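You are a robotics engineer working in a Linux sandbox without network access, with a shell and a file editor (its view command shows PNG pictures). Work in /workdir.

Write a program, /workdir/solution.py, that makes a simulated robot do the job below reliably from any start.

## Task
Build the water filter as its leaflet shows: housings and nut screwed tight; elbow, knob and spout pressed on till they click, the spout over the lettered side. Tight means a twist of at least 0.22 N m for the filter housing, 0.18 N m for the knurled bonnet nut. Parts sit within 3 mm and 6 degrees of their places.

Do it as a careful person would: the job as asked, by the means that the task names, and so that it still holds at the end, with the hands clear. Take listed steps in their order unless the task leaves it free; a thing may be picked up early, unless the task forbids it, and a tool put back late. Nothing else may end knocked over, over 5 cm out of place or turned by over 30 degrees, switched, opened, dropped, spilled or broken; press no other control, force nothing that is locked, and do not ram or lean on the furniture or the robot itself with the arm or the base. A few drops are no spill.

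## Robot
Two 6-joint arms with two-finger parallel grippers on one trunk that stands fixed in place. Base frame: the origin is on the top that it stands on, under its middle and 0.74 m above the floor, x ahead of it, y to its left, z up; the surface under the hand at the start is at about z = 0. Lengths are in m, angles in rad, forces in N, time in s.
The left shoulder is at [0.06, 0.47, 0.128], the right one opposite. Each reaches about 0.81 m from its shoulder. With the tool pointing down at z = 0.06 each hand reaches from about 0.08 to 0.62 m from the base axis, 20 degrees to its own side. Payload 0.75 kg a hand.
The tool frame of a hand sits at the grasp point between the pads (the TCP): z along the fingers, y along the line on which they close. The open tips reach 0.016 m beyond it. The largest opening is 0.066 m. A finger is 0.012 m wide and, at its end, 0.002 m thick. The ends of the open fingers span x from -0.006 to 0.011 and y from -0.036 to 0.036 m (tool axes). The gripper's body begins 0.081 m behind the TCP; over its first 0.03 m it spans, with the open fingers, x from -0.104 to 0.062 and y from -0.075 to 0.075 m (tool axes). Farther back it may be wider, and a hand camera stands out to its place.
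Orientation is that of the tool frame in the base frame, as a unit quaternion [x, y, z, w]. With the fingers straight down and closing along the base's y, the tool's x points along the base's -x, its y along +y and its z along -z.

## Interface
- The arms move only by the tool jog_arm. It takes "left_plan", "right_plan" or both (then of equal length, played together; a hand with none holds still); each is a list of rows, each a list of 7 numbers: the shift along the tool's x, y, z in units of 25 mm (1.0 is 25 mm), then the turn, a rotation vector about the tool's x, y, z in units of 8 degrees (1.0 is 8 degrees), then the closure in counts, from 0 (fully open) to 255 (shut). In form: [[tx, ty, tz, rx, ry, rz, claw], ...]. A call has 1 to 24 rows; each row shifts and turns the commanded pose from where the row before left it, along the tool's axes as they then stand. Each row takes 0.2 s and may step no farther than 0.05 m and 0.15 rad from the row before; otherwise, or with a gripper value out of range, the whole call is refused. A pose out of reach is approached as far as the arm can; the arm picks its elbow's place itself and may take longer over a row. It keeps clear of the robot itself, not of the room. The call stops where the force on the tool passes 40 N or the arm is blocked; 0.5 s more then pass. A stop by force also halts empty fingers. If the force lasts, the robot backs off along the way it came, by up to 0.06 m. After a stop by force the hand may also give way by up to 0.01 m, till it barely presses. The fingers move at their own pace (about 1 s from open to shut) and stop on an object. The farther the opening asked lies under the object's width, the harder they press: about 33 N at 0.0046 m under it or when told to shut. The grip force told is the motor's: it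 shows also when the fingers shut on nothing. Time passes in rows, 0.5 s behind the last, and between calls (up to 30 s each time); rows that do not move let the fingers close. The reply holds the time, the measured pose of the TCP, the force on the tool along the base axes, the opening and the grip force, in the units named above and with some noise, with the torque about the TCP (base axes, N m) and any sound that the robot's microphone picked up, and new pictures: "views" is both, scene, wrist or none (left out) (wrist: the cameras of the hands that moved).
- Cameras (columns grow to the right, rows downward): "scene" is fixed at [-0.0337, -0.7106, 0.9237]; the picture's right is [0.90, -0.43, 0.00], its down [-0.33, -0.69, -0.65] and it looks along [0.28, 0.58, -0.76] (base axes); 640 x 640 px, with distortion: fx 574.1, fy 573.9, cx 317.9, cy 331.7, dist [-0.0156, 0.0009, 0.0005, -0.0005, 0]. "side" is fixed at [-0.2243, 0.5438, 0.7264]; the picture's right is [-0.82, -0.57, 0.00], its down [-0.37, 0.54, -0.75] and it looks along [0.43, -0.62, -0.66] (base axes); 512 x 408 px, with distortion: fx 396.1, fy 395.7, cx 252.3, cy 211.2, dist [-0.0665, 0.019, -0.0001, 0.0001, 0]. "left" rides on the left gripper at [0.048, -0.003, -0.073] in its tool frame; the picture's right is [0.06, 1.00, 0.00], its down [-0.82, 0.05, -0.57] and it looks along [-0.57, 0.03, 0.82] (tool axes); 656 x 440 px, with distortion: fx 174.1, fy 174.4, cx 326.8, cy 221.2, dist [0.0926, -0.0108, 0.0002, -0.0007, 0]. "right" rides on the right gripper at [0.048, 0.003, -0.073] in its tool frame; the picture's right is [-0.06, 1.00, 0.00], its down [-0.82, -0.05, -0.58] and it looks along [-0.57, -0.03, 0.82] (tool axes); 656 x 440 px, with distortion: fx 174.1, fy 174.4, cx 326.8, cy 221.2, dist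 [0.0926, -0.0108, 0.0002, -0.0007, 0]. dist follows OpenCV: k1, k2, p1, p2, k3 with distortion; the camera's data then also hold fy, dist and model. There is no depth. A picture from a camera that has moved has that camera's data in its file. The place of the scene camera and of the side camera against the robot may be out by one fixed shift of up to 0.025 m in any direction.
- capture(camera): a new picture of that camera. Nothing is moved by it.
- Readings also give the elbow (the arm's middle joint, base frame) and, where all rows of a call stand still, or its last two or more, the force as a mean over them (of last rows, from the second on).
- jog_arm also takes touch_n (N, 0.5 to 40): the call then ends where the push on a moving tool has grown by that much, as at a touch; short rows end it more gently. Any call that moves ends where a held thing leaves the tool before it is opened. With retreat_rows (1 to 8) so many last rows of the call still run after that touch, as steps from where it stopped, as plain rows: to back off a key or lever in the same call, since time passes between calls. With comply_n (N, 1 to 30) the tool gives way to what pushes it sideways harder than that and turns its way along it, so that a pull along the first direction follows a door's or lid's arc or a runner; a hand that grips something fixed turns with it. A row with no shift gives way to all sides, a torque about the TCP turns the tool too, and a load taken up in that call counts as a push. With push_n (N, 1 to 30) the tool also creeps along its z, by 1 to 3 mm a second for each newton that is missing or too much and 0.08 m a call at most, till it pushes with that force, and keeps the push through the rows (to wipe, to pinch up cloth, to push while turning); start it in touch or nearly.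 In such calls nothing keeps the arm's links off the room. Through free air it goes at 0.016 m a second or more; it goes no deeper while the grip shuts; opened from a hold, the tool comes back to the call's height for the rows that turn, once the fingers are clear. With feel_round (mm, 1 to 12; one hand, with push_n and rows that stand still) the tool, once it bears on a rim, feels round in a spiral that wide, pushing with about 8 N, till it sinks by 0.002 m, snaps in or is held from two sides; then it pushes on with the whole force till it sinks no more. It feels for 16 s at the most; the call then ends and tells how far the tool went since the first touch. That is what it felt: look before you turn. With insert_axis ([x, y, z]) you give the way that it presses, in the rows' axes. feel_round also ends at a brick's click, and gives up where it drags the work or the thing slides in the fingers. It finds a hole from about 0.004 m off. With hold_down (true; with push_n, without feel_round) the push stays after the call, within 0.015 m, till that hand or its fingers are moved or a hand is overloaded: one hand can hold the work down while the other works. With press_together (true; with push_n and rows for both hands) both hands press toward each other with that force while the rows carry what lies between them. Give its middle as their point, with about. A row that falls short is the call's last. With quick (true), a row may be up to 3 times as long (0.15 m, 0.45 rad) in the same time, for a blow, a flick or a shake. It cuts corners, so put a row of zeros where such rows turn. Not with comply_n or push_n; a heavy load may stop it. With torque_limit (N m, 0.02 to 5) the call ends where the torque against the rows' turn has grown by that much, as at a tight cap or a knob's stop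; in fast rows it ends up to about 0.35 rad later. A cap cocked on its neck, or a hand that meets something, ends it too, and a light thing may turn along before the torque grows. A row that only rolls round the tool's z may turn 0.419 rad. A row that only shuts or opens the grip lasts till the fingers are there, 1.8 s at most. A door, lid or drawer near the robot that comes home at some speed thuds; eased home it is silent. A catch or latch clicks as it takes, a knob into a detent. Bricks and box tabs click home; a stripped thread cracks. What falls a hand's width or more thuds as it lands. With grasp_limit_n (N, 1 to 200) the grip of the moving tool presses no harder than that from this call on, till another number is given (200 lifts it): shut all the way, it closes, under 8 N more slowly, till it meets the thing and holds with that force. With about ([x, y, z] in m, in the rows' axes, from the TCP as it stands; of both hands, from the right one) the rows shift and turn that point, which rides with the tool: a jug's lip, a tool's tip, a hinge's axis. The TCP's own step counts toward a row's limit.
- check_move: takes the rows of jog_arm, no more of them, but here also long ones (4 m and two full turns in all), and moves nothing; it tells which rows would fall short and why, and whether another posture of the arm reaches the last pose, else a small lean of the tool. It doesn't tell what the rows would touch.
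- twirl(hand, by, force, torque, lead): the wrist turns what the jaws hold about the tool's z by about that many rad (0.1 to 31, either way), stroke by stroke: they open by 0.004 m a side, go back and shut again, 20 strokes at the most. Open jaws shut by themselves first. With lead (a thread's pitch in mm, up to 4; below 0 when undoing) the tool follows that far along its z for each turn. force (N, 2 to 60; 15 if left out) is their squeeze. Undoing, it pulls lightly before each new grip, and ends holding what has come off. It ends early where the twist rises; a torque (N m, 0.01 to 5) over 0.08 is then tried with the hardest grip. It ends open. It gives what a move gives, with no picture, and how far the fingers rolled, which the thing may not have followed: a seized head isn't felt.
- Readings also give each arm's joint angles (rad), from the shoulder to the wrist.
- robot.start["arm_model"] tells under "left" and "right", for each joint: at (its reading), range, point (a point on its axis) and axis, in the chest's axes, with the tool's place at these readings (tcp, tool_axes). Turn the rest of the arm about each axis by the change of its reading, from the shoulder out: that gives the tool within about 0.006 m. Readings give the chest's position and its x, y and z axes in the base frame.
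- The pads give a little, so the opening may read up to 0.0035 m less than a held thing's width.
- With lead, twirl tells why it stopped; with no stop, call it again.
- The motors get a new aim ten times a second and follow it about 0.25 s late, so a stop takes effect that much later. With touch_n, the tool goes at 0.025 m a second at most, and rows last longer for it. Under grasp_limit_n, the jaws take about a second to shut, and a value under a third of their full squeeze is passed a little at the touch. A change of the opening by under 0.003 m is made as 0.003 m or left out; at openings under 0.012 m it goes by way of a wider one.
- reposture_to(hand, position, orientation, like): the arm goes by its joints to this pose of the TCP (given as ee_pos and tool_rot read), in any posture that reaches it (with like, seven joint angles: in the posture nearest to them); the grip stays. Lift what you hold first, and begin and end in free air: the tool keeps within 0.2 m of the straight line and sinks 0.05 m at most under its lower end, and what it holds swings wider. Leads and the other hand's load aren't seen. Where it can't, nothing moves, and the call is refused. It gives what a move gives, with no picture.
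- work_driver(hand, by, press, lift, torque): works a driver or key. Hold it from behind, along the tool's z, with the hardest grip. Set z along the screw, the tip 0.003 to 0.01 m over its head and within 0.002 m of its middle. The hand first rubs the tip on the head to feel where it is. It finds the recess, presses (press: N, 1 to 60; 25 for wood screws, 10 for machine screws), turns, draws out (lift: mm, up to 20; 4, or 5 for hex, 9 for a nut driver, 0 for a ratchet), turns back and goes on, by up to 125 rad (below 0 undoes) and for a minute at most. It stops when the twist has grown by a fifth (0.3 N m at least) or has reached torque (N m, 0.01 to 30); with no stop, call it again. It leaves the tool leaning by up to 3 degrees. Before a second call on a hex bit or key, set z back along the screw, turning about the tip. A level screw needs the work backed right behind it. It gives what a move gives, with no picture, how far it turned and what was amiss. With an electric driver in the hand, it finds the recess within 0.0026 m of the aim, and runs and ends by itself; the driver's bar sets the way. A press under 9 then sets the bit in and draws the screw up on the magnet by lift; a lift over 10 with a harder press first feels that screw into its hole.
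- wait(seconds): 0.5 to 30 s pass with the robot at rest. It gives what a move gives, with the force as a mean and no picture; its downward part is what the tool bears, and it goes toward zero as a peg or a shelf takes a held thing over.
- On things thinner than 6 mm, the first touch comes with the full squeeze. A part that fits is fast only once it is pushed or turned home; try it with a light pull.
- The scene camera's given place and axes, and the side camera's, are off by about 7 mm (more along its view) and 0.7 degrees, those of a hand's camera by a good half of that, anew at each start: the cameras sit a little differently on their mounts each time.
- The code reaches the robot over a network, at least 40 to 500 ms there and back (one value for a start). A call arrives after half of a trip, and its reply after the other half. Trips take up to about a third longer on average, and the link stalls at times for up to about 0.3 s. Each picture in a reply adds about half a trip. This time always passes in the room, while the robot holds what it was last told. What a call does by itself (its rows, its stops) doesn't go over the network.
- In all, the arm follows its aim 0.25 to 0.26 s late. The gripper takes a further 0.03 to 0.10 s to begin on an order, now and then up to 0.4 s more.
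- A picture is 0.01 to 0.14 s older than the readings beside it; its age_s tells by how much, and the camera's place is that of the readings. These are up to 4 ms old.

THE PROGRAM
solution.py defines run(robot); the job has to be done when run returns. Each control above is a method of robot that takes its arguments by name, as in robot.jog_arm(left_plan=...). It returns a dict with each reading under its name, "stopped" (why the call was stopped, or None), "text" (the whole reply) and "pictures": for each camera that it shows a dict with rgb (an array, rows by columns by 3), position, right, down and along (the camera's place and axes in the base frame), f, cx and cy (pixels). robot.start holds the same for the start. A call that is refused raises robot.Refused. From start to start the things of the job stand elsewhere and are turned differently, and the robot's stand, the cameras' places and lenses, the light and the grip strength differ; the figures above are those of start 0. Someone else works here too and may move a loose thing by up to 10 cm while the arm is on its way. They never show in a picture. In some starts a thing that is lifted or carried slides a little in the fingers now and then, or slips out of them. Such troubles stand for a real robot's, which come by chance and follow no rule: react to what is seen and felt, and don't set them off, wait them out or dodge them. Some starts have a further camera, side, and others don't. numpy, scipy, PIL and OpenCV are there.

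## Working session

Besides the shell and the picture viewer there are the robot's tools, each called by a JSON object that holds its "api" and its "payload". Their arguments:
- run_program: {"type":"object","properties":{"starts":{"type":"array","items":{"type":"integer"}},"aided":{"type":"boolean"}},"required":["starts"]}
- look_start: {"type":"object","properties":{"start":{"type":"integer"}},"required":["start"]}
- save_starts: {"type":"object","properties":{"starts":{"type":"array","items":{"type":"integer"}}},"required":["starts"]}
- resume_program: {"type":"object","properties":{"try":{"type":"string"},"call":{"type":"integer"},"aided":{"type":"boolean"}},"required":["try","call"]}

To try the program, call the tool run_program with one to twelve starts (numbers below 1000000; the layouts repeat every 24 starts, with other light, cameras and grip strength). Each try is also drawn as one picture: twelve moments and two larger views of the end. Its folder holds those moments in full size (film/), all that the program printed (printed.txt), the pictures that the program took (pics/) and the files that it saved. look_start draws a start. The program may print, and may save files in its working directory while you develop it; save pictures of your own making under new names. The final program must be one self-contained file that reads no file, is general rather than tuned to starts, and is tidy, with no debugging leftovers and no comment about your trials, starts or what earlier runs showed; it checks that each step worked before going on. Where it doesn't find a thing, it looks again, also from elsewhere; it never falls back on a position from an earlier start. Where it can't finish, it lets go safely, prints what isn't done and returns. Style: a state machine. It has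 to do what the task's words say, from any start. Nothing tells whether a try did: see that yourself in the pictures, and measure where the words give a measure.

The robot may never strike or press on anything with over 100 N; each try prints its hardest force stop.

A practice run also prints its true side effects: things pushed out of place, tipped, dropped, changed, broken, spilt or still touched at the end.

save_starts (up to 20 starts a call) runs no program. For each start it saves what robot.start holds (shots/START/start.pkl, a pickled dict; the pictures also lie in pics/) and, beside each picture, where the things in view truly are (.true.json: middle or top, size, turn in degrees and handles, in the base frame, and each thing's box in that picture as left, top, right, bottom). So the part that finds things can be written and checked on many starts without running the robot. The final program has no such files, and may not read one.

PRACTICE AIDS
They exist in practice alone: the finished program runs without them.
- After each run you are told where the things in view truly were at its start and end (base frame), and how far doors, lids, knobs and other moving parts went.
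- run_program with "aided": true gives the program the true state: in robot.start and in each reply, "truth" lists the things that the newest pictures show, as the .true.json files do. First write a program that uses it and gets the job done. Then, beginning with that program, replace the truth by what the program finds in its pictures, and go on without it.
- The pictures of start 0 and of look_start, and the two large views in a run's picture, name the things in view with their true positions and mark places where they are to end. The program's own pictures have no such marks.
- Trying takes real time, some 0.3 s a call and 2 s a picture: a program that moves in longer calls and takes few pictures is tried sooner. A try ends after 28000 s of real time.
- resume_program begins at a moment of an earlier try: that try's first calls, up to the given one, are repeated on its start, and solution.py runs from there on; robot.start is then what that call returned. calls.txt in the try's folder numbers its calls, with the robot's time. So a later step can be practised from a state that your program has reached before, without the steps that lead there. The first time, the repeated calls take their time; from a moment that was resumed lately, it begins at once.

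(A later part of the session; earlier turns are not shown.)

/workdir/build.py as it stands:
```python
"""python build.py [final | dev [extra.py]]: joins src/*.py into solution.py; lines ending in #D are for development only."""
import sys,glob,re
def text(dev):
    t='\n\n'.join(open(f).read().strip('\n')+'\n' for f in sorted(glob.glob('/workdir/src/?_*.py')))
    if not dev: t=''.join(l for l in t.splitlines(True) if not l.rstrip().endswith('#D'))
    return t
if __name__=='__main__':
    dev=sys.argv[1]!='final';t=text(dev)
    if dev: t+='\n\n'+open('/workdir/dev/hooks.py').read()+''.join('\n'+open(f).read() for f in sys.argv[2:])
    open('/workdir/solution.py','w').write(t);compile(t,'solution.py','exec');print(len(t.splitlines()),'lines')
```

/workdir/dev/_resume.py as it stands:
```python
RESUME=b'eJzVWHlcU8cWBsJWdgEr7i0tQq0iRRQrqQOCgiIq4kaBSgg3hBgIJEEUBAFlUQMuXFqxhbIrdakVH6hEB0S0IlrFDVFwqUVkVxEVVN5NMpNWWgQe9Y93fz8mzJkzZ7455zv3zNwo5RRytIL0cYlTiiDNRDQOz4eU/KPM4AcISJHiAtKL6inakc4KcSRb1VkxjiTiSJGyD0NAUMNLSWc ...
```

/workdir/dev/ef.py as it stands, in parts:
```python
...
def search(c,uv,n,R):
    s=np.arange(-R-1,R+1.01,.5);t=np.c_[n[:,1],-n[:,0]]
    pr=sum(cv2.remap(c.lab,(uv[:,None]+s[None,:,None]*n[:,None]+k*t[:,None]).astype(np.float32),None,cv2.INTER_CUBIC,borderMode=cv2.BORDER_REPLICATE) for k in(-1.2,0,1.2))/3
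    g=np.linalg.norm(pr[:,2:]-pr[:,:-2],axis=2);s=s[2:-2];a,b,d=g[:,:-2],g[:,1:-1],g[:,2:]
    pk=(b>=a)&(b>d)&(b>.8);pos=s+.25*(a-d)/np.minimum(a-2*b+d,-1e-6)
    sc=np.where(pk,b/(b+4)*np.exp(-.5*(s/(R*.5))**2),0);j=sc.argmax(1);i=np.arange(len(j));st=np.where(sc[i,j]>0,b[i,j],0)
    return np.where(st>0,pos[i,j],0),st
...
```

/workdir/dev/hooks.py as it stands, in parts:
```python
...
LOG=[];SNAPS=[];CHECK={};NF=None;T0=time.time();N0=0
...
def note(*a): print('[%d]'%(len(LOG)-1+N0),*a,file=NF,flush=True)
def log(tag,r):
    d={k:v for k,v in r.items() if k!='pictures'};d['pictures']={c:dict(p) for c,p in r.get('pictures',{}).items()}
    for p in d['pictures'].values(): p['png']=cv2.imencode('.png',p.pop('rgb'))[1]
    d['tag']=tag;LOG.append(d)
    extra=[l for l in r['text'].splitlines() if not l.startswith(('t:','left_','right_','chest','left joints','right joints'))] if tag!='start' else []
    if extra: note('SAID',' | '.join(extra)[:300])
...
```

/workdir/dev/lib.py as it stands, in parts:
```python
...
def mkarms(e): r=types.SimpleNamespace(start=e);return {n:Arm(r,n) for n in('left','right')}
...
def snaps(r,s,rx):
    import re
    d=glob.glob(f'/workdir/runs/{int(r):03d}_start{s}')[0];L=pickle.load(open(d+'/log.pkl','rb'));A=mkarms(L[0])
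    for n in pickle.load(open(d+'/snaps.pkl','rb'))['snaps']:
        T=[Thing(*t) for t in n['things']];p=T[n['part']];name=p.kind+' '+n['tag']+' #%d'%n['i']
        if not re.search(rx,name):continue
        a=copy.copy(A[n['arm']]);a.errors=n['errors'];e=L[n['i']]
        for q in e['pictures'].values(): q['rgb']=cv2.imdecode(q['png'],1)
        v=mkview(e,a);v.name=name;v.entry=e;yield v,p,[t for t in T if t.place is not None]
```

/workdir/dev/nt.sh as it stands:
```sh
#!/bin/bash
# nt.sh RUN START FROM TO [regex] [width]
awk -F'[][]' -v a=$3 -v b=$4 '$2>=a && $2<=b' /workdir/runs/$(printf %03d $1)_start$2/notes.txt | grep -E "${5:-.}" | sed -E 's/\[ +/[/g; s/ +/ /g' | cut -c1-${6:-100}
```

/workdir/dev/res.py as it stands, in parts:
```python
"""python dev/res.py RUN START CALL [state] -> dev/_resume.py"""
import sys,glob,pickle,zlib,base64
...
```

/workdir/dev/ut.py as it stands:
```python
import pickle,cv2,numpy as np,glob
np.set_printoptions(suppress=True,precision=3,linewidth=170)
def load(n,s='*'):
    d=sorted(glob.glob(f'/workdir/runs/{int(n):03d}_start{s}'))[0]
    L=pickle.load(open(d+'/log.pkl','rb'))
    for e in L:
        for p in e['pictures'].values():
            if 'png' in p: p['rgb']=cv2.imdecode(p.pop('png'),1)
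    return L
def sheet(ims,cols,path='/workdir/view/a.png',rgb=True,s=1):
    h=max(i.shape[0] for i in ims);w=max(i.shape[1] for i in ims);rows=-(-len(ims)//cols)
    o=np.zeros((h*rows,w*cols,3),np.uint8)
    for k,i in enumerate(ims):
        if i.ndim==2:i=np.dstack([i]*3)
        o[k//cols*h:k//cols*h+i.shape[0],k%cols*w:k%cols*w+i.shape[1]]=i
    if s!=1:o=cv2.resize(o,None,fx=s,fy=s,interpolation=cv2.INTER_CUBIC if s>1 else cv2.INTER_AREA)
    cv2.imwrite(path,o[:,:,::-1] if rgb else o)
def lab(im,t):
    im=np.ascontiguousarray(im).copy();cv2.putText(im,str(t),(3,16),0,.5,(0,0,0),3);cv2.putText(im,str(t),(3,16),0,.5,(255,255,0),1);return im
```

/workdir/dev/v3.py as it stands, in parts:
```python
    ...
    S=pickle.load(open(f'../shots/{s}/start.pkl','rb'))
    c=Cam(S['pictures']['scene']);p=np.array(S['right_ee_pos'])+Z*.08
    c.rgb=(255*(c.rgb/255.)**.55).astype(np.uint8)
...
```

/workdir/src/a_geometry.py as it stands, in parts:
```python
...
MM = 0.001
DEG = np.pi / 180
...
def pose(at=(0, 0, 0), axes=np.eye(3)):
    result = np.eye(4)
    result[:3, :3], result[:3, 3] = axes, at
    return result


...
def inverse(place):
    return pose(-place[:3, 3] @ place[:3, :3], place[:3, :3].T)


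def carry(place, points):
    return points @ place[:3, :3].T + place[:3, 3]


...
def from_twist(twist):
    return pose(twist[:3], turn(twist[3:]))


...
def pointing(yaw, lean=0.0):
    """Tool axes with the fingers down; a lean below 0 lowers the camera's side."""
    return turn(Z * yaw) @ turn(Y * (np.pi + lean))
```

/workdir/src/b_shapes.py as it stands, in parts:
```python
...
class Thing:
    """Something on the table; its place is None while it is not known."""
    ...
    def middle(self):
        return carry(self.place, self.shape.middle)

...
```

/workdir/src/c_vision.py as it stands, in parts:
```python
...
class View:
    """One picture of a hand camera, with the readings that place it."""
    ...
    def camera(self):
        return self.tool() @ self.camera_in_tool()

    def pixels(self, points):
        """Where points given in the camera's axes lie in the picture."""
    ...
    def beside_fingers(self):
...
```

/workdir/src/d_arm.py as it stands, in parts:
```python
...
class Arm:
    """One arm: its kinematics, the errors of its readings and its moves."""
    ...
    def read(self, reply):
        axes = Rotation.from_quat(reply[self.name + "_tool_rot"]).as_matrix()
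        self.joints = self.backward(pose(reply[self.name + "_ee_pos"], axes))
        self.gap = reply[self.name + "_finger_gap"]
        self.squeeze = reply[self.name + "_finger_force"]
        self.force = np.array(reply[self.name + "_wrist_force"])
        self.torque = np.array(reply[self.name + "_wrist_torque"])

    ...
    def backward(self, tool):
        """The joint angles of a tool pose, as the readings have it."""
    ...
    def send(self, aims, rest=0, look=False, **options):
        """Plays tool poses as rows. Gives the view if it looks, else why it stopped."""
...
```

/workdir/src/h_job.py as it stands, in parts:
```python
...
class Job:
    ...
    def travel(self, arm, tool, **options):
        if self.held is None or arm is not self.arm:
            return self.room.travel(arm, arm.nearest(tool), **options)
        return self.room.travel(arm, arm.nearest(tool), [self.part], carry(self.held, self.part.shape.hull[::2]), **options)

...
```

```bash
cd /workdir; dev/nt.sh 16 5 654 900 . 150 | head -70
```

```text
[654] pinch [2.7 -0.2 11.8] gap 0.0056
[654] TRUE shut [146.1 -144.5 23. ] [0.0, 0.046] yaw -40.0 tilt 0 | mine [146.4 -146.5 22.9] | base [0.167, -0.036] -78.0
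[655] == bring valve core t 889.7 real 21
[655] travel 9 margin 2 ends [27. 19.]
[656] base moved [-1.1 -0.4 -1.1 -1.9 0.6 0.5] [0.679]
[656] TRUE over [73. 1.9 98. ] [0.075, 0.121] yaw -44.0 tilt 1 | mine [147.4 -146.2 23.8] | base [0.167, -0.036] -78.0
[658] base moved [-0.1 -0.3 -0.4 0.4 -1.3 0.7] [0.63]
[658] TRUE near [70.8 1.3 86. ] [0.063, 0.109] yaw -44.0 tilt 0 | mine [147.4 -146.1 24.1] | base [0.167, -0.036] -78.0
[658] == insert valve core t 894.9 real 29
[659] start [-0.63 0.26 57.4 ]
[660] back 0.012 [-0.18 0. 0. ] [-0.59 0.58 55.93] [3.2 1. -7.4 7.7 4.3 3. ]
[661] back 0.012 [-1.23 -0.21 0. ] [-0.42 1.55 54.94] [2.8 -1.4 -7.9 14. 7.6 -0.1]
[662] back 0.012 [0.6 -0.01 0. ] [-0.61 -0.28 54.93] [1.8 -0.3 -9.2 12.7 8.5 5.2]
[663] back 0.012 [0.74 -0.54 0. ] [-1.97 0.91 55.22] [0.8 -1.7 -6.9 10.6 6.7 1. ]
[664] back 0.012 [0.69 0.2 0. ] [-1.22 0.8 55.12] [2.5 -0.9 -8.1 4.2 6.2 8. ]
[665] back 0.02 [0.01 0.97 0. ] [0.48 0.08 54.85] [2.6 -0.7 -8.4 5.6 2.7 8.5]
[666] back 0.02 [-0.73 -2.13 0. ] [-2.44 1.5 55.21] [1.9 -0.9 -8.6 6.3 12.7 10.3]
[667] back 0.02 [-0.55 2.02 0. ] [1.7 0.36 54.37] [2. -1.6 -8.4 12.6 5. 4.8]
[668] back 0.02 [0.79 -1.29 0. ] [-2.7 1.03 55.2 ] [3.2 -0.9 -8.8 3.9 9.7 8.6]
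[669] back 0.02 [-0.4 0.83 0. ] [-0.34 1.71 54.93] [2.8 -0.4 -9.4 8.2 7.7 4. ]
[670] back 0.03 [0.3 -1.18 0. ] [-1.7 0.28 55.02] [3.3 -1.6 -7.8 3.7 9.8 5.8]
[671] back 0.03 [-0.49 -0.57 0. ] [-0.93 0.91 54.93] [1.9 -1.2 -8.3 7.6 13.4 6.2]
[672] back 0.03 [1.29 1.1 0. ] [0.36 -1.21 54.65] [1.6 -1.1 -8.5 4.2 7.3 6.5]
[673] back 0.03 [-0.51 0.49 0. ] [-0.61 1.87 54.73] [2.8 -1.6 -8.5 5.3 6.3 4. ]
[674] back 0.03 [-1.05 0.04 0. ] [-0.95 2.5 54.83] [3.1 -2. -7.9 10. 6.9 -0.6]
[679] peck [0 0] 2 [-0.71 -1.12] 54.5 -> [-0.35 -1.36 53.25] [-2.7 -6.1 6.3] up [0.31 -2.41 54.25]
[684] peck [0.6 0.7] 2 [-1.63 0.72] 56.5 -> [-0.02 0.15 53.06] [-3.1 -8.9 8.6] up [-0.34 0.59 55.92]
[687] peck [-0.3 0.8] 1 [-0.3 0.93] 56.5 -> [-0.63 0.79 52.74] [-1.3 -5.9 10.3] up [-1.03 1.11 55.71]
[692] peck [-0.9 0.1] 2 [-2.44 -0.73] 56.2 -> [-2.21 -0.94 52.73] [-1.9 -9.1 4.4] up [-2.81 -0.95 54.81]
[697] peck [-0.6 -0.7] 2 [0.24 0.14] 55.6 -> [-0.2 -0.77 52.47] [-2.5 -8.3 7.3] up [-0.58 -0.46 54.74]
[702] peck [0.3 -0.8] 2 [2.1 -0.84] 55.4 -> [0.89 -1.46 52.5 ] [-2.9 -9.5 5.7] up [0.57 -1.12 54.57]
[707] peck [0.9 -0.1] 2 [-0.41 -0.87] 56.1 -> [0.72 -0.79 52.5 ] [-2.8 -7.7 6.8] up [0.96 -1.57 53.39]
[710] peck [-0.2 1.7] 1 [-0.38 1.71] 55.8 -> [-0.5 1.65 52.17] [-1.3 -4.9 9.2] up [-0.81 2.11 54.94]
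[715] peck [-1.6 0.7] 2 [-0.24 0.66] 54.8 -> [-0.02 -0.48 52.18] [-1.4 -5.5 8.5] up [-0.67 -0.17 54.25]
[720] peck [-1.4 -1. ] 2 [-1.76 -0.92] 56.1 -> [-1.3 -1.79 52.06] [-2.5 -7. 7.8] up [-1.61 -1.6 54.14]
[725] peck [0.2 -1.7] 2 [0.45 -0.34] 55.2 -> [0.08 -1.47 51.88] [-3.2 -7.9 5.9] up [-0.37 -1.27 54.46]
[730] peck [1.6 -0.7] 2 [1.21 -2.35] 56.0 -> [1. -2.46 51.81] [-4.6 -9.4 4.9] up [1.27 -2.05 53.79]
[735] peck [1.4 1. ] 2 [0.62 1.14] 55.9 -> [2.43 -0.69 48.56] [-0.9 -5.6 1. ] up [1.69 0.13 53.1 ]
[736] TRUE pecked [72.8 0.9 77. ] [0.054, 0.1] yaw -45.0 tilt 0 | mine [75.3 0.1 76.1] | base [0.167, -0.036] -78.0
```

```bash
cd /workdir/dev && export OMP_NUM_THREADS=1 OPENBLAS_NUM_THREADS=1 && cat > j1.py <<'E'
from lib import *
import base64,zlib
exec(open('_resume.py').read());N0,c=pickle.loads(zlib.decompress(base64.b64decode(RESUME)))
L=pickle.load(open(glob.glob('/workdir/runs/%03d_start5'%int(sys.argv[1]))[0]+'/log.pkl','rb'));A=mkarms(L[0]);a=A['right'];aim=c['arms'][1]['aim'][1];q0=None
for i,e in enumerate(L[1:],N0+1):
    rows=e['args'].get('right_plan',[])
    for r in rows: aim=aim@from_twist(np.array(r[:6])*np.repeat([.025,8*DEG],3))
    a.read(e)
    if int(sys.argv[2])<=i<=int(sys.argv[3]):
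        if q0 is None:q0=a.joints;r0=np.array(e['right_joint angles']);p0=np.array(e['right_ee_pos']);print(e['right_tool_rot'],e['right_ee_pos'],r0)
        print(i,len(rows),'%.1f'%e['t'],np.round((a.backward(aim)-q0)/MM,1),np.round((a.joints-q0)/MM,1),np.round((e['right_joint angles']-r0)/MM),np.round((aim[:3,3]-e['right_ee_pos'])/MM,1))
E
python j1.py 16 659 700 | sed -E 's/\[ +/[/g; s/ +/ /g'
```

```text
[-0.699, 0.708, 0.071, 0.07] [0.1806, -0.1034, 0.0998] [1.22 0.059 0. 1.951 0.082 0.946 -0.38 ]
659 2 896.4 [8.2 4.4 -6.8 -3. 2.5 16.3] [0. 0. 0. 0. 0. 0.] [0. 0. 0. 0. 0. 0. 0.] [-2. 2.3 0.3]
660 3 897.6 [8.2 4.4 -6.8 -3.5 1.1 16.3] [4.9 3.3 0.6 -11.2 -3.1 13.3] [2. 4. 0. 4. -7. -5. 8.] [-1.9 2.3 1.8]
661 3 898.8 [8.2 4.4 -6.8 -2.7 1.4 16.3] [5.4 5.7 1. -16.7 -6.2 16.5] [2. 7. 0. 4. -12. -9. 12.] [-2.8 2.2 2.8]
662 3 900.1 [8.2 4.4 -6.8 2.6 4. 16.3] [6.4 4.7 2.4 -10.1 -4.4 11.2] [3. 7. 0. 4. -9. -5. 6.] [-2.2 2.3 2.8]
663 3 901.3 [8.2 4.4 -6.8 -3. -2.2 16.3] [7.4 6. 0.1 -13.5 -9. 15.3] [3. 7. 0. 4. -10. -12. 10.] [-1.6 1.7 2.7]
664 3 902.5 [8.2 4.4 -6.8 -7.4 -1.2 16.3] [5.7 5.3 1.3 -11.6 -7.4 8.4] [3. 7. 0. 4. -10. -11. 5.] [-1.1 1.9 2.7]
665 3 903.8 [8.2 4.4 -6.8 -7.5 2.3 16.3] [5.6 5.1 1.6 -13.1 -0.3 7.8] [3. 7. 0. 4. -10. -4. 3.] [-1.1 2.8 2.8]
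666 3 905.0 [8.2 4.4 -6.8 -5.8 -1.4 16.3] [6.3 5.3 1.8 -12. -14.1 6.1] [3. 7. 0. 4. -9. -16. 0.] [-1.6 0.9 2.6]
667 3 906.2 [8.2 4.4 -6.8 -6.4 8. 16.3] [6.2 5.9 1.6 -19. 3. 11.6] [3. 7. 0. 4. -16. 2. 6.] [-2. 2.7 3.1]
668 3 907.5 [8.2 4.4 -6.8 -2.9 -4.5 16.3] [5. 5.3 2. -6.8 -14.1 7.7] [3. 7. 0. 4. -5. -16. 3.] [-1.5 1.6 2.7]
669 3 908.7 [8.2 4.4 -6.8 -9. -0.6 16.3] [5.4 4.7 2.6 -17.2 -8.3 12.3] [3. 7. 0. 4. -14. -11. 8.] [-1.8 2.3 2.8]
670 3 910.0 [8.2 4.4 -6.8 -2.8 2.1 16.3] [4.9 5.9 1. -6.5 -7.7 10.5] [3. 7. 0. 4. -5. -11. 6.] [-1.6 1.3 2.7]
671 3 911.2 [8.2 4.4 -6.8 -6.4 6.3 16.3] [6.3 5.5 1.5 -14. -7.2 10.2] [3. 7. 0. 4. -10. -11. 5.] [-1.9 0.8 2.6]
672 3 912.5 [8.2 4.4 -6.8 -5.2 9.2 16.3] [6.6 5.5 1.7 -9.4 2. 9.8] [3. 7. 0. 4. -5. 0. 3.] [-0.8 1.7 2.8]
673 3 913.7 [8.2 4.4 -6.8 -11.9 -2.4 16.3] [5.4 6. 1.7 -17.2 -8.7 12.3] [3. 7. 0. 4. -14. -12. 6.] [-1.3 2.2 3.1]
674 3 915.0 [8.2 4.4 -6.8 -8.6 -3.6 16.3] [5.1 6.3 1.1 -18.6 -10.5 17. ] [3. 7. 0. 4. -17. -14. 12.] [-2.2 2.2 3. ]
675 3 916.2 [8.2 4.4 -6.8 -0.8 3.3 16.3] [5.5 5.6 2.7 -6.3 -4.4 5.4] [3. 7. 0. 4. -5. -7. 3.] [-1.3 2.2 3.2]
676 3 917.5 [8.2 4.4 -6.8 -5.6 2. 16.3] [6.1 5.6 2.4 -16.2 -7.3 11.1] [3. 7. 0. 4. -14. -11. 8.] [-2. 2. 3.1]
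677 3 918.7 [8.2 4.4 -6.8 -1.8 4. 16.3] [7.4 5.2 3.8 -8.3 -7.3 13.9] [3. 7. 0. 6. -5. -9. 8.] [-0.9 1.7 3.2]
678 1 919.5 [8.2 22.1 -6.8 -1.8 4. 16.3] [6.9 8.4 3.3 -7.3 -3.6 13. ] [3. 9. 0. 6. -3. -5. 8.] [-0.9 1.8 -2.4]
679 1 920.4 [8.2 -16.5 -6.8 -1.8 4. 16.3] [6.1 5.6 3. -3.4 2.4 11.8] [3. 6. 0. 6. -2. 0. 8.] [0.1 3.6 11.5]
680 3 921.6 [8.2 -16.5 -6.8 -15.3 -4.2 16.3] [6.1 0.7 3.9 -21.5 -8.6 13.9] [3. 2. 0. 6. -21. -11. 12.] [-0.7 3.4 9.9]
681 3 922.8 [8.2 -16.5 -6.8 -10.6 -2.5 16.3] [6.8 0.5 4.1 -21.6 -8.5 13.3] [3. 2. 0. 6. -19. -11. 6.] [-1.3 3.4 9.9]
682 3 924.1 [8.2 -16.5 -6.8 -7.2 -1.2 16.3] [6.3 1. 3.3 -10.9 -14. 5.5] [3. 2. 0. 6. -9. -16. 1.] [-1. 1.6 9.5]
683 1 924.9 [8.2 22.9 -6.8 -7.2 -1.2 16.3] [6.5 9. 3.3 -13.9 -6.2 17.4] [3. 11. 0. 6. -10. -9. 10.] [-1. 2.4 -2.4]
684 1 925.7 [8.2 -16.5 -6.8 -7.2 -1.2 16.3] [5.1 1.5 3.2 -12.2 -5.7 13.9] [2. 2. 0. 6. -9. -9. 8.] [-1. 3.3 10. ]
685 3 926.9 [8.2 -16.5 -6.8 -8.2 -4.9 16.3] [5.3 1.5 1.8 -13.8 -7.7 10.6] [2. 2. 0. 6. -10. -12. 5.] [-1. 3.2 9.6]
686 1 927.8 [8.2 23.5 -6.8 -8.2 -4.9 16.3] [5. 10.2 3.2 -11.7 -9.8 10.3] [3. 11. 0. 6. -10. -12. 6.] [-1.1 2.4 -2.2]
687 1 928.6 [8.2 -16.1 -6.8 -8.2 -4.9 16.3] [4.7 1.5 4.6 -11.4 -11.4 10. ] [3. 4. 0. 6. -9. -12. 8.] [-0.8 3.3 10.1]
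688 3 929.8 [8.2 -16.1 -6.8 -4.5 -5.1 16.3] [5.1 1.5 4. -12.5 -12.7 10.9] [3. 2. 0. 6. -10. -14. 6.] [-1.6 3.1 10. ]
689 3 931.0 [8.2 -16.1 -6.8 -0.4 -3.3 16.3] [4.5 2.7 2.4 -9.1 -5.1 14.5] [3. 2. 0. 6. -9. -9. 10.] [-1.6 3.9 10.2]
690 3 932.3 [8.2 -16.1 -6.8 1.2 -6.9 16.3] [5.1 1.1 4.6 -0.2 -15.2 5.8] [3. 2. 0. 6. 2. -16. 3.] [-0.6 2.8 9.9]
691 1 933.1 [8.2 22.2 -6.8 1.2 -6.9 16.3] [6.2 10.6 3.3 -2.4 -11.7 10.8] [3. 13. 0. 4. 0. -12. 6.] [-0.6 2.3 -1.6]
692 1 933.9 [8.2 -15.7 -6.8 1.2 -6.9 16.3] [7.1 6. 2.1 -2.8 -10.6 13.6] [3. 7. 0. 4. 0. -12. 8.] [-0.1 2.9 11.1]
693 3 935.2 [8.2 -15.7 -6.8 -6.1 -1.8 16.3] [7.2 3.7 2.3 -14.9 -7.9 8.7] [3. 4. 0. 4. -12. -9. 5.] [-1. 2.8 10.2]
694 3 936.4 [8.2 -15.7 -6.8 -1.1 0.5 16.3] [6.5 2.4 2.8 -4.7 -6.9 11.3] [3. 4. 0. 4. -3. -7. 6.] [-0.5 2.4 9.8]
695 3 937.6 [8.2 -15.7 -6.8 -5.1 1. 16.3] [5.8 3.8 1.3 -13.2 -3.3 10.9] [3. 4. 0. 4. -12. -5. 8.] [-1.4 2.9 10. ]
696 1 938.4 [8.2 23.6 -6.8 -5.1 1. 16.3] [5.8 12. 1.2 -8.2 -2.3 11. ] [3. 13. 0. 4. -7. -5. 8.] [-0.8 2. -2.1]
697 1 939.3 [8.2 -15.1 -6.8 -5.1 1. 16.3] [6.2 5.9 1.3 -9.3 -2.6 12.1] [3. 7. 0. 4. -7. -5. 8.] [-0.6 2.8 10.5]
698 3 940.5 [8.2 -15.1 -6.8 -6. 2.8 16.3] [6. 6.2 1. -13.5 -0.9 11.3] [3. 7. 0. 4. -12. -5. 8.] [-1.2 2.9 10.6]
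699 3 941.7 [8.2 -15.1 -6.8 -2.3 3.4 16.3] [5.8 4.6 0.8 -7.5 -3.4 6.5] [3. 4. 0. 4. -5. -7. 3.] [-1.1 2.1 9.8]
700 3 943.1 [8.2 -15.1 -6.8 -4.2 6.8 16.3] [7.5 3.1 2.1 -17.6 4.4 16.5] [3. 6. 0. 4. -14. 3. 10.] [-1.3 3.6 9.8]
```

```bash
cd /workdir && cat > dev/_x.py <<'E'
def main(job,state):
    arm=job.arms[1];job.room.floor=0
    job.travel(arm,pose([.18,-.15,.17],pointing(90*DEG,-10*DEG)),rest=3)
    a0=arm.backward(arm.aim);r0=np.array(LOG[-1]['right_joint angles']);p0=np.array(LOG[-1]['right_ee_pos']);A0=arm.aim
    def rd(): return np.round((LOG[-1]['right_joint angles']-r0)/MM)[[0,1,3,4,5,6]].astype(int),np.round((LOG[-1]['right_ee_pos']-p0)/MM,1)
    def series(tag,ways,**k):
        R=[]
        for w in ways: arm.send(w,**k);R.append(np.r_[rd()])
        R=np.array(R);note(tag)
        for i in range(9): note('  ','123456xyz'[i],' '.join('%g'%v for v in R[:,i]))
    E=np.eye(6);F=arm.forward
    series('still',[[A0]]*8)
    series('roll ramp',[[F(a0+E[5]*k*MM)] for k in range(1,25)])
    series('pitch ramp',[[F(a0+E[4]*k*MM)] for k in range(1,25)])
    series('x ramp .3',[[pose(X*k*.3*MM)@A0] for k in range(1,25)])
    series('again rest0',[[F(a0-(E[3]+E[4])*.02)]*2+[A0]]*12)
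    series('again rest4',[[F(a0-(E[3]+E[4])*.02)]*2+[A0]]*12,rest=4)
    series('again slow',[[F(a0-(E[3]+E[4])*.004*k) for k in (5,5,4,3,2,1,0)]]*12)
E
python build.py dev dev/_x.py
```

```text
1408 lines
```

{"api": "run_program", "payload": {"starts": [0], "aided": true}}

```text
start 0: the program ran to its end; ended at 130 s after 117 calls; force stops 0; side effects: none; picture: runs/017_start0/film.png
truly, at the start (base frame, m): filter base middle [0.171, -0.049, 0.028], turned -89.0 degrees; green check valve middle [0.259, 0.093, 0.006], turned -91.0 degrees; red gasket middle [0.05, 0.231, 0.014], turned -122.0 degrees; pleated sediment cartridge middle [0.209, 0.158, 0.043], turned -92.0 degrees; cartridge stopper middle [0.23, -0.378, 0.024], turned -88.0 degrees; red gasket middle [0.001, 0.153, 0.014], turned -122.0 degrees; carbon cartridge middle [0.28, 0.258, 0.043], turned -109.0 degrees; cartridge stopper middle [0.232, -0.428, 0.024], turned -88.0 degrees; brass valve core middle [0.079, -0.281, 0.023], turned -123.0 degrees; spout collar middle [0.067, -0.216, 0.008], turned -100.0 degrees; inlet elbow middle [0.228, -0.31, 0.029], turned -88.0 degrees; filter housing middle [0.351, 0.112, 0.065], turned -89.0 degrees; filter housing middle [0.419, 0.234, 0.065], turned -118.0 degrees; knurled bonnet nut middle [0.275, -0.189, 0.007], turned -106.0 degrees; blue tap knob middle [0.333, -0.296, 0.012], turned -80.0 degrees; gooseneck spout middle [0.212, -0.483, 0.072], turned -88.0 degrees
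truly, at the end (base frame, m): filter base middle [0.171, -0.049, 0.028], turned -89.0 degrees; green check valve middle [0.259, 0.093, 0.006], turned -91.0 degrees; red gasket middle [0.05, 0.231, 0.014], turned -122.0 degrees; pleated sediment cartridge middle [0.209, 0.158, 0.043], turned -92.0 degrees; cartridge stopper middle [0.23, -0.378, 0.024], turned -88.0 degrees; red gasket middle [0.001, 0.153, 0.014], turned -122.0 degrees; carbon cartridge middle [0.28, 0.258, 0.043], turned -109.0 degrees; cartridge stopper middle [0.232, -0.428, 0.024], turned -88.0 degrees; brass valve core middle [0.079, -0.281, 0.023], turned -123.0 degrees; spout collar middle [0.067, -0.216, 0.008], turned -100.0 degrees; inlet elbow middle [0.228, -0.31, 0.029], turned -88.0 degrees; filter housing middle [0.351, 0.112, 0.065], turned -89.0 degrees; filter housing middle [0.419, 0.234, 0.065], turned -118.0 degrees; knurled bonnet nut middle [0.275, -0.189, 0.007], turned -106.0 degrees; blue tap knob middle [0.333, -0.296, 0.012], turned -80.0 degrees; gooseneck spout middle [0.212, -0.483, 0.072], turned -88.0 degrees
```

```bash
cd /workdir; dev/nt.sh 17 0 0 900 . 170 | cut -d']' -f2-
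```

```text
 travel 18 margin -6 ends [20. 32.]
 still
 1 0 0 0 0 0 0 0 0
 2 0 0 0 0 0 0 0 0
 3 0 0 0 0 0 0 0 0
 4 0 0 0 0 0 0 0 0
 5 0 0 0 0 0 0 0 0
 6 0 0 0 0 0 0 0 0
 x 0 0 0 0 0 0 0 0
 y 0 0 0 0 0 0 0 0
 z 0 0 0 0 0 0 0 0
 roll ramp
 1 0 0 0 0 0 0 0 0 0 3 3 3 3 3 3 3 3 3 3 3 3 3 3 3
 2 2 4 4 4 5 5 5 5 5 7 7 7 7 7 7 7 7 7 7 7 7 7 7 7
 3 0 0 0 0 0 0 0 0 0 0 0 0 0 0 0 0 0 2 2 2 2 2 2 2
 4 0 0 6 6 6 6 6 6 6 4 4 4 4 4 4 4 4 4 7 7 7 7 6 6
 5 -1 -1 -1 -1 -1 -1 -1 -1 -1 -1 -1 -1 -1 -1 -1 -1 -1 -3 -3 -3 -3 -3 -3 -3
 6 0 0 0 0 0 0 0 0 0 15 15 15 15 15 15 15 15 15 17 17 17 17 26 26
 x -0.1 -0.1 -0.7 -0.7 -0.6 -0.6 -0.6 -0.6 -0.6 -1.3 -1.3 -1.3 -1.3 -1.3 -1.3 -1.3 -1.3 -1.3 -2.2 -2.2 -2.2 -2.2 -2.1 -2.1
 y 0.6 0.6 1 1 0.6 0.6 0.6 0.9 0.9 1.3 1.3 1.3 1.3 1.3 1.3 1.3 1.3 1.3 1.7 1.7 1.7 1.7 1.6 1.6
 z -0.8 -0.8 -1 -1.5 -1.4 -1.4 -1.4 -1.5 -1.5 -2.1 -2.1 -2.1 -2.1 -2.1 -2.1 -2.1 -2.1 -2.4 -2.3 -2.3 -2.3 -2.3 -2.3 -2.3
 pitch ramp
 1 3 3 3 3 3 3 3 3 3 3 3 3 3 3 3 3 3 3 3 3 3 3 3 3
 2 7 7 7 7 7 7 7 7 7 7 7 7 7 7 7 7 7 7 7 7 7 7 7 7
 3 2 2 2 2 2 2 2 2 2 2 2 2 2 2 2 2 2 2 2 2 2 2 2 3
 4 6 6 6 6 6 6 6 6 6 6 6 6 6 6 6 6 6 6 6 6 6 6 6 6
 5 -3 -3 -3 -3 -3 -3 -3 -3 -3 4 4 4 4 4 4 11 11 11 11 11 11 11 11 11
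 6 7 7 7 7 7 7 7 7 7 3 0 0 0 0 0 0 0 0 3 3 3 3 3 3
 x -2.1 -2.1 -2.1 -2.1 -2.1 -2.1 -2.1 -2.1 -2.1 -2.6 -2.6 -2.6 -2.6 -2.6 -2.6 -3.3 -3.4 -3.4 -3.4 -3.4 -3.4 -3.4 -3.4 -3.5
 y 1.6 1.6 1.6 1.6 1.6 1.6 1.6 1.6 1.6 0.3 0.2 0.2 0.2 0.2 0.2 -1 -1.1 -1.1 -1.1 -1.1 -1.1 -1.1 -1.1 -1.5
 z -2.3 -2.3 -2.3 -2.3 -2.3 -2.3 -2.3 -2.3 -2.3 -2.7 -2.6 -2.7 -2.7 -2.7 -2.7 -2.8 -2.8 -2.8 -2.8 -2.8 -2.8 -2.8 -2.8 -3.3
 x ramp .3
 1 3 3 3 3 3 3 0 0 0 0 0 -4 -4 -4 -4 -4 -9 -9 -9 -9 -11 -11 -11 -11
 2 7 7 7 7 7 7 7 7 7 7 7 7 9 9 9 9 9 9 9 9 9 9 9 9
 3 3 3 3 3 3 3 3 3 3 3 3 3 3 3 3 3 3 3 3 3 3 3 3 3
 4 6 6 6 6 6 6 6 6 6 6 6 6 6 6 6 6 6 6 6 6 6 6 6 6
 5 0 0 0 0 0 0 0 0 0 0 0 0 0 0 0 0 0 0 0 0 0 0 0 0
 6 3 3 3 3 1 1 -2 -2 -2 -2 -2 -6 -7 -7 -7 -7 -11 -11 -11 -13 -14 -14 -14 -14
 x -2.5 -2.5 -2.5 -2.5 -2.5 -2.5 -1.4 -1.4 -1.4 -1.4 -1.4 -0.3 -0.2 -0.2 -0.2 -0.2 1.3 1.3 1.3 1.6 1.8 1.8 1.8 2.2
 y 0.5 0.6 0.6 0.6 0.6 0.6 0.2 0.2 0.2 0.2 0.2 -0.3 -0.2 -0.2 -0.2 -0.2 -0.5 -0.5 -0.5 -0.6 -0.7 -0.7 -0.7 -0.8
 z -3.1 -3.1 -3.1 -3.1 -3.1 -3.1 -3.1 -3.1 -3.1 -3.1 -3.1 -2.9 -3.8 -3.8 -3.8 -3.8 -4 -4 -4 -4.1 -4.1 -4.1 -4.1 -4.1
 again rest0
 1 3 5 5 5 5 5 5 7 7 7 7 5
 2 11 11 11 11 11 11 11 11 11 11 11 11
 3 3 3 5 5 5 5 5 5 5 5 5 5
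 4 0 -3 -3 4 2 -3 4 0 0 0 -1 -3
 5 -5 -7 -14 -14 -8 -5 -7 -10 -10 -10 -10 -7
 6 1 3 7 3 1 5 0 7 7 3 7 7
 x -1.4 -0.9 -0.5 -1.8 -1.6 -1.6 -2.1 -1.9 -1.7 -1.8 -1.4 -1.5
 y 1.2 1.2 2.3 2.9 1.5 0.7 1.6 1.9 2 2.3 2 1.2
 z -4.2 -4.3 -4.3 -4.1 -4.7 -4.8 -4.6 -4.5 -4.5 -4.4 -4.4 -4.7
 again rest4
 1 5 5 5 5 5 5 5 5 5 5 5 5
 2 11 11 11 11 11 11 11 11 11 11 11 11
 3 5 5 5 5 5 5 5 5 5 5 5 3
 4 4 2 2 0 -3 2 2 -1 4 0 -1 4
 5 -5 -10 -3 -5 -7 -5 -5 -8 -1 -5 -1 -7
 6 5 8 0 8 1 5 3 3 0 5 7 0
 x -2.8 -1.7 -2.5 -2.1 -1.2 -2.2 -2.3 -1.4 -2.8 -2.2 -2.1 -2.5
 y 1.4 2.1 0.9 0.8 1.3 1.1 1 1.3 1 1.1 0.5 2
 z -4.6 -4.4 -4.5 -4.6 -4.5 -4.6 -4.6 -4.5 -4.5 -4.5 -4.8 -4.4
 again slow
 1 7 7 7 7 7 7 7 7 8 8 8 5
 2 11 11 11 11 11 11 11 11 11 11 11 12
 3 3 3 3 2 2 2 2 0 0 0 -2 -4
 4 0 -1 -3 -1 0 0 2 4 0 2 4 4
 5 -3 -5 -8 -3 -3 -1 -3 -8 -5 -3 0 -1
 6 3 7 7 7 7 5 5 5 8 3 3 0
 x -2.1 -1.9 -1.3 -1.9 -2 -2.3 -2.4 -2.3 -2.4 -2.7 -3.4 -2
 y 1.1 1.5 1.7 1.2 1.3 1.3 1.9 3.3 2.6 2.5 2.3 2.8
 z -4.4 -4.4 -4.1 -3.9 -3.9 -3.7 -3.8 -2.9 -3 -3.2 -3.1 -2.9
```

```bash
cd /workdir/dev && export OMP_NUM_THREADS=1 OPENBLAS_NUM_THREADS=1 && cat > m1.py <<'E'
from lib import *
V=[]
for r,s in[(8,0),(11,2),(12,2),(12,3),(12,4),(13,2),(14,2),(14,5)]:
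    try:
        for v,p,T in snaps(r,s,'(valve core|knob|bonnet nut|collar|spout|stopper|elbow|check valve) (hover|at|shut|near|free)'):
            v.entry={k:x for k,x in v.entry.items() if k!='pictures'};v.arm.robot=None;v.lab=None;v.free=None
            V.append(dict(run=(r,s),name=v.name,view=vars(v)|dict(arm=vars(v.arm)),kind=p.kind,place=p.place))
    except Exception as e: print(r,s,e)
pickle.dump(V,open('/tmp/closeups.pkl','wb'))
print([(v['run'],v['name']) for v in V if v['kind']=='valve core'])
E
python m1.py; cat >> lib.py <<'E'
def closeups(rx):
    import re
    for d in pickle.load(open('/tmp/closeups.pkl','rb')):
        if not re.search(rx,d['name']): continue
        v=View.__new__(View);vars(v).update(d['view']);a=Arm.__new__(Arm);vars(a).update(d['view']['arm']);v.arm=a
        v.lab=cv2.GaussianBlur(cv2.cvtColor(v.rgb.astype(np.float32)/255,cv2.COLOR_RGB2Lab)*np.float32([1,1.5,1.5]),(0,0),.6);v.free=v.beside_fingers();v.run=d['run']
        yield v,Thing(d['kind'],d['place'])
def crop(v,t,s,n):
    c=v.pixels(carry(inverse(v.camera()),t.middle()));return cv2.resize(cv2.getRectSubPix(v.rgb,(n,n),tuple(map(float,c.round()+.5))),None,fx=s,fy=s,interpolation=cv2.INTER_CUBIC)
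E
python - <<'E'
from lib import *
sheet([lab(crop(v,t,5,70),str(v.run)+v.name[10:]) for v,t in closeups('valve core (at|near|free)')],5)
E
```

```text
8 0 [Errno 2] No such file or directory: '/workdir/runs/008_start0/snaps.pkl'
[((14, 5), 'valve core hover #648'), ((14, 5), 'valve core at #653'), ((14, 5), 'valve core shut #654'), ((14, 5), 'valve core near #658'), ((14, 5), 'valve core free #693')]
```

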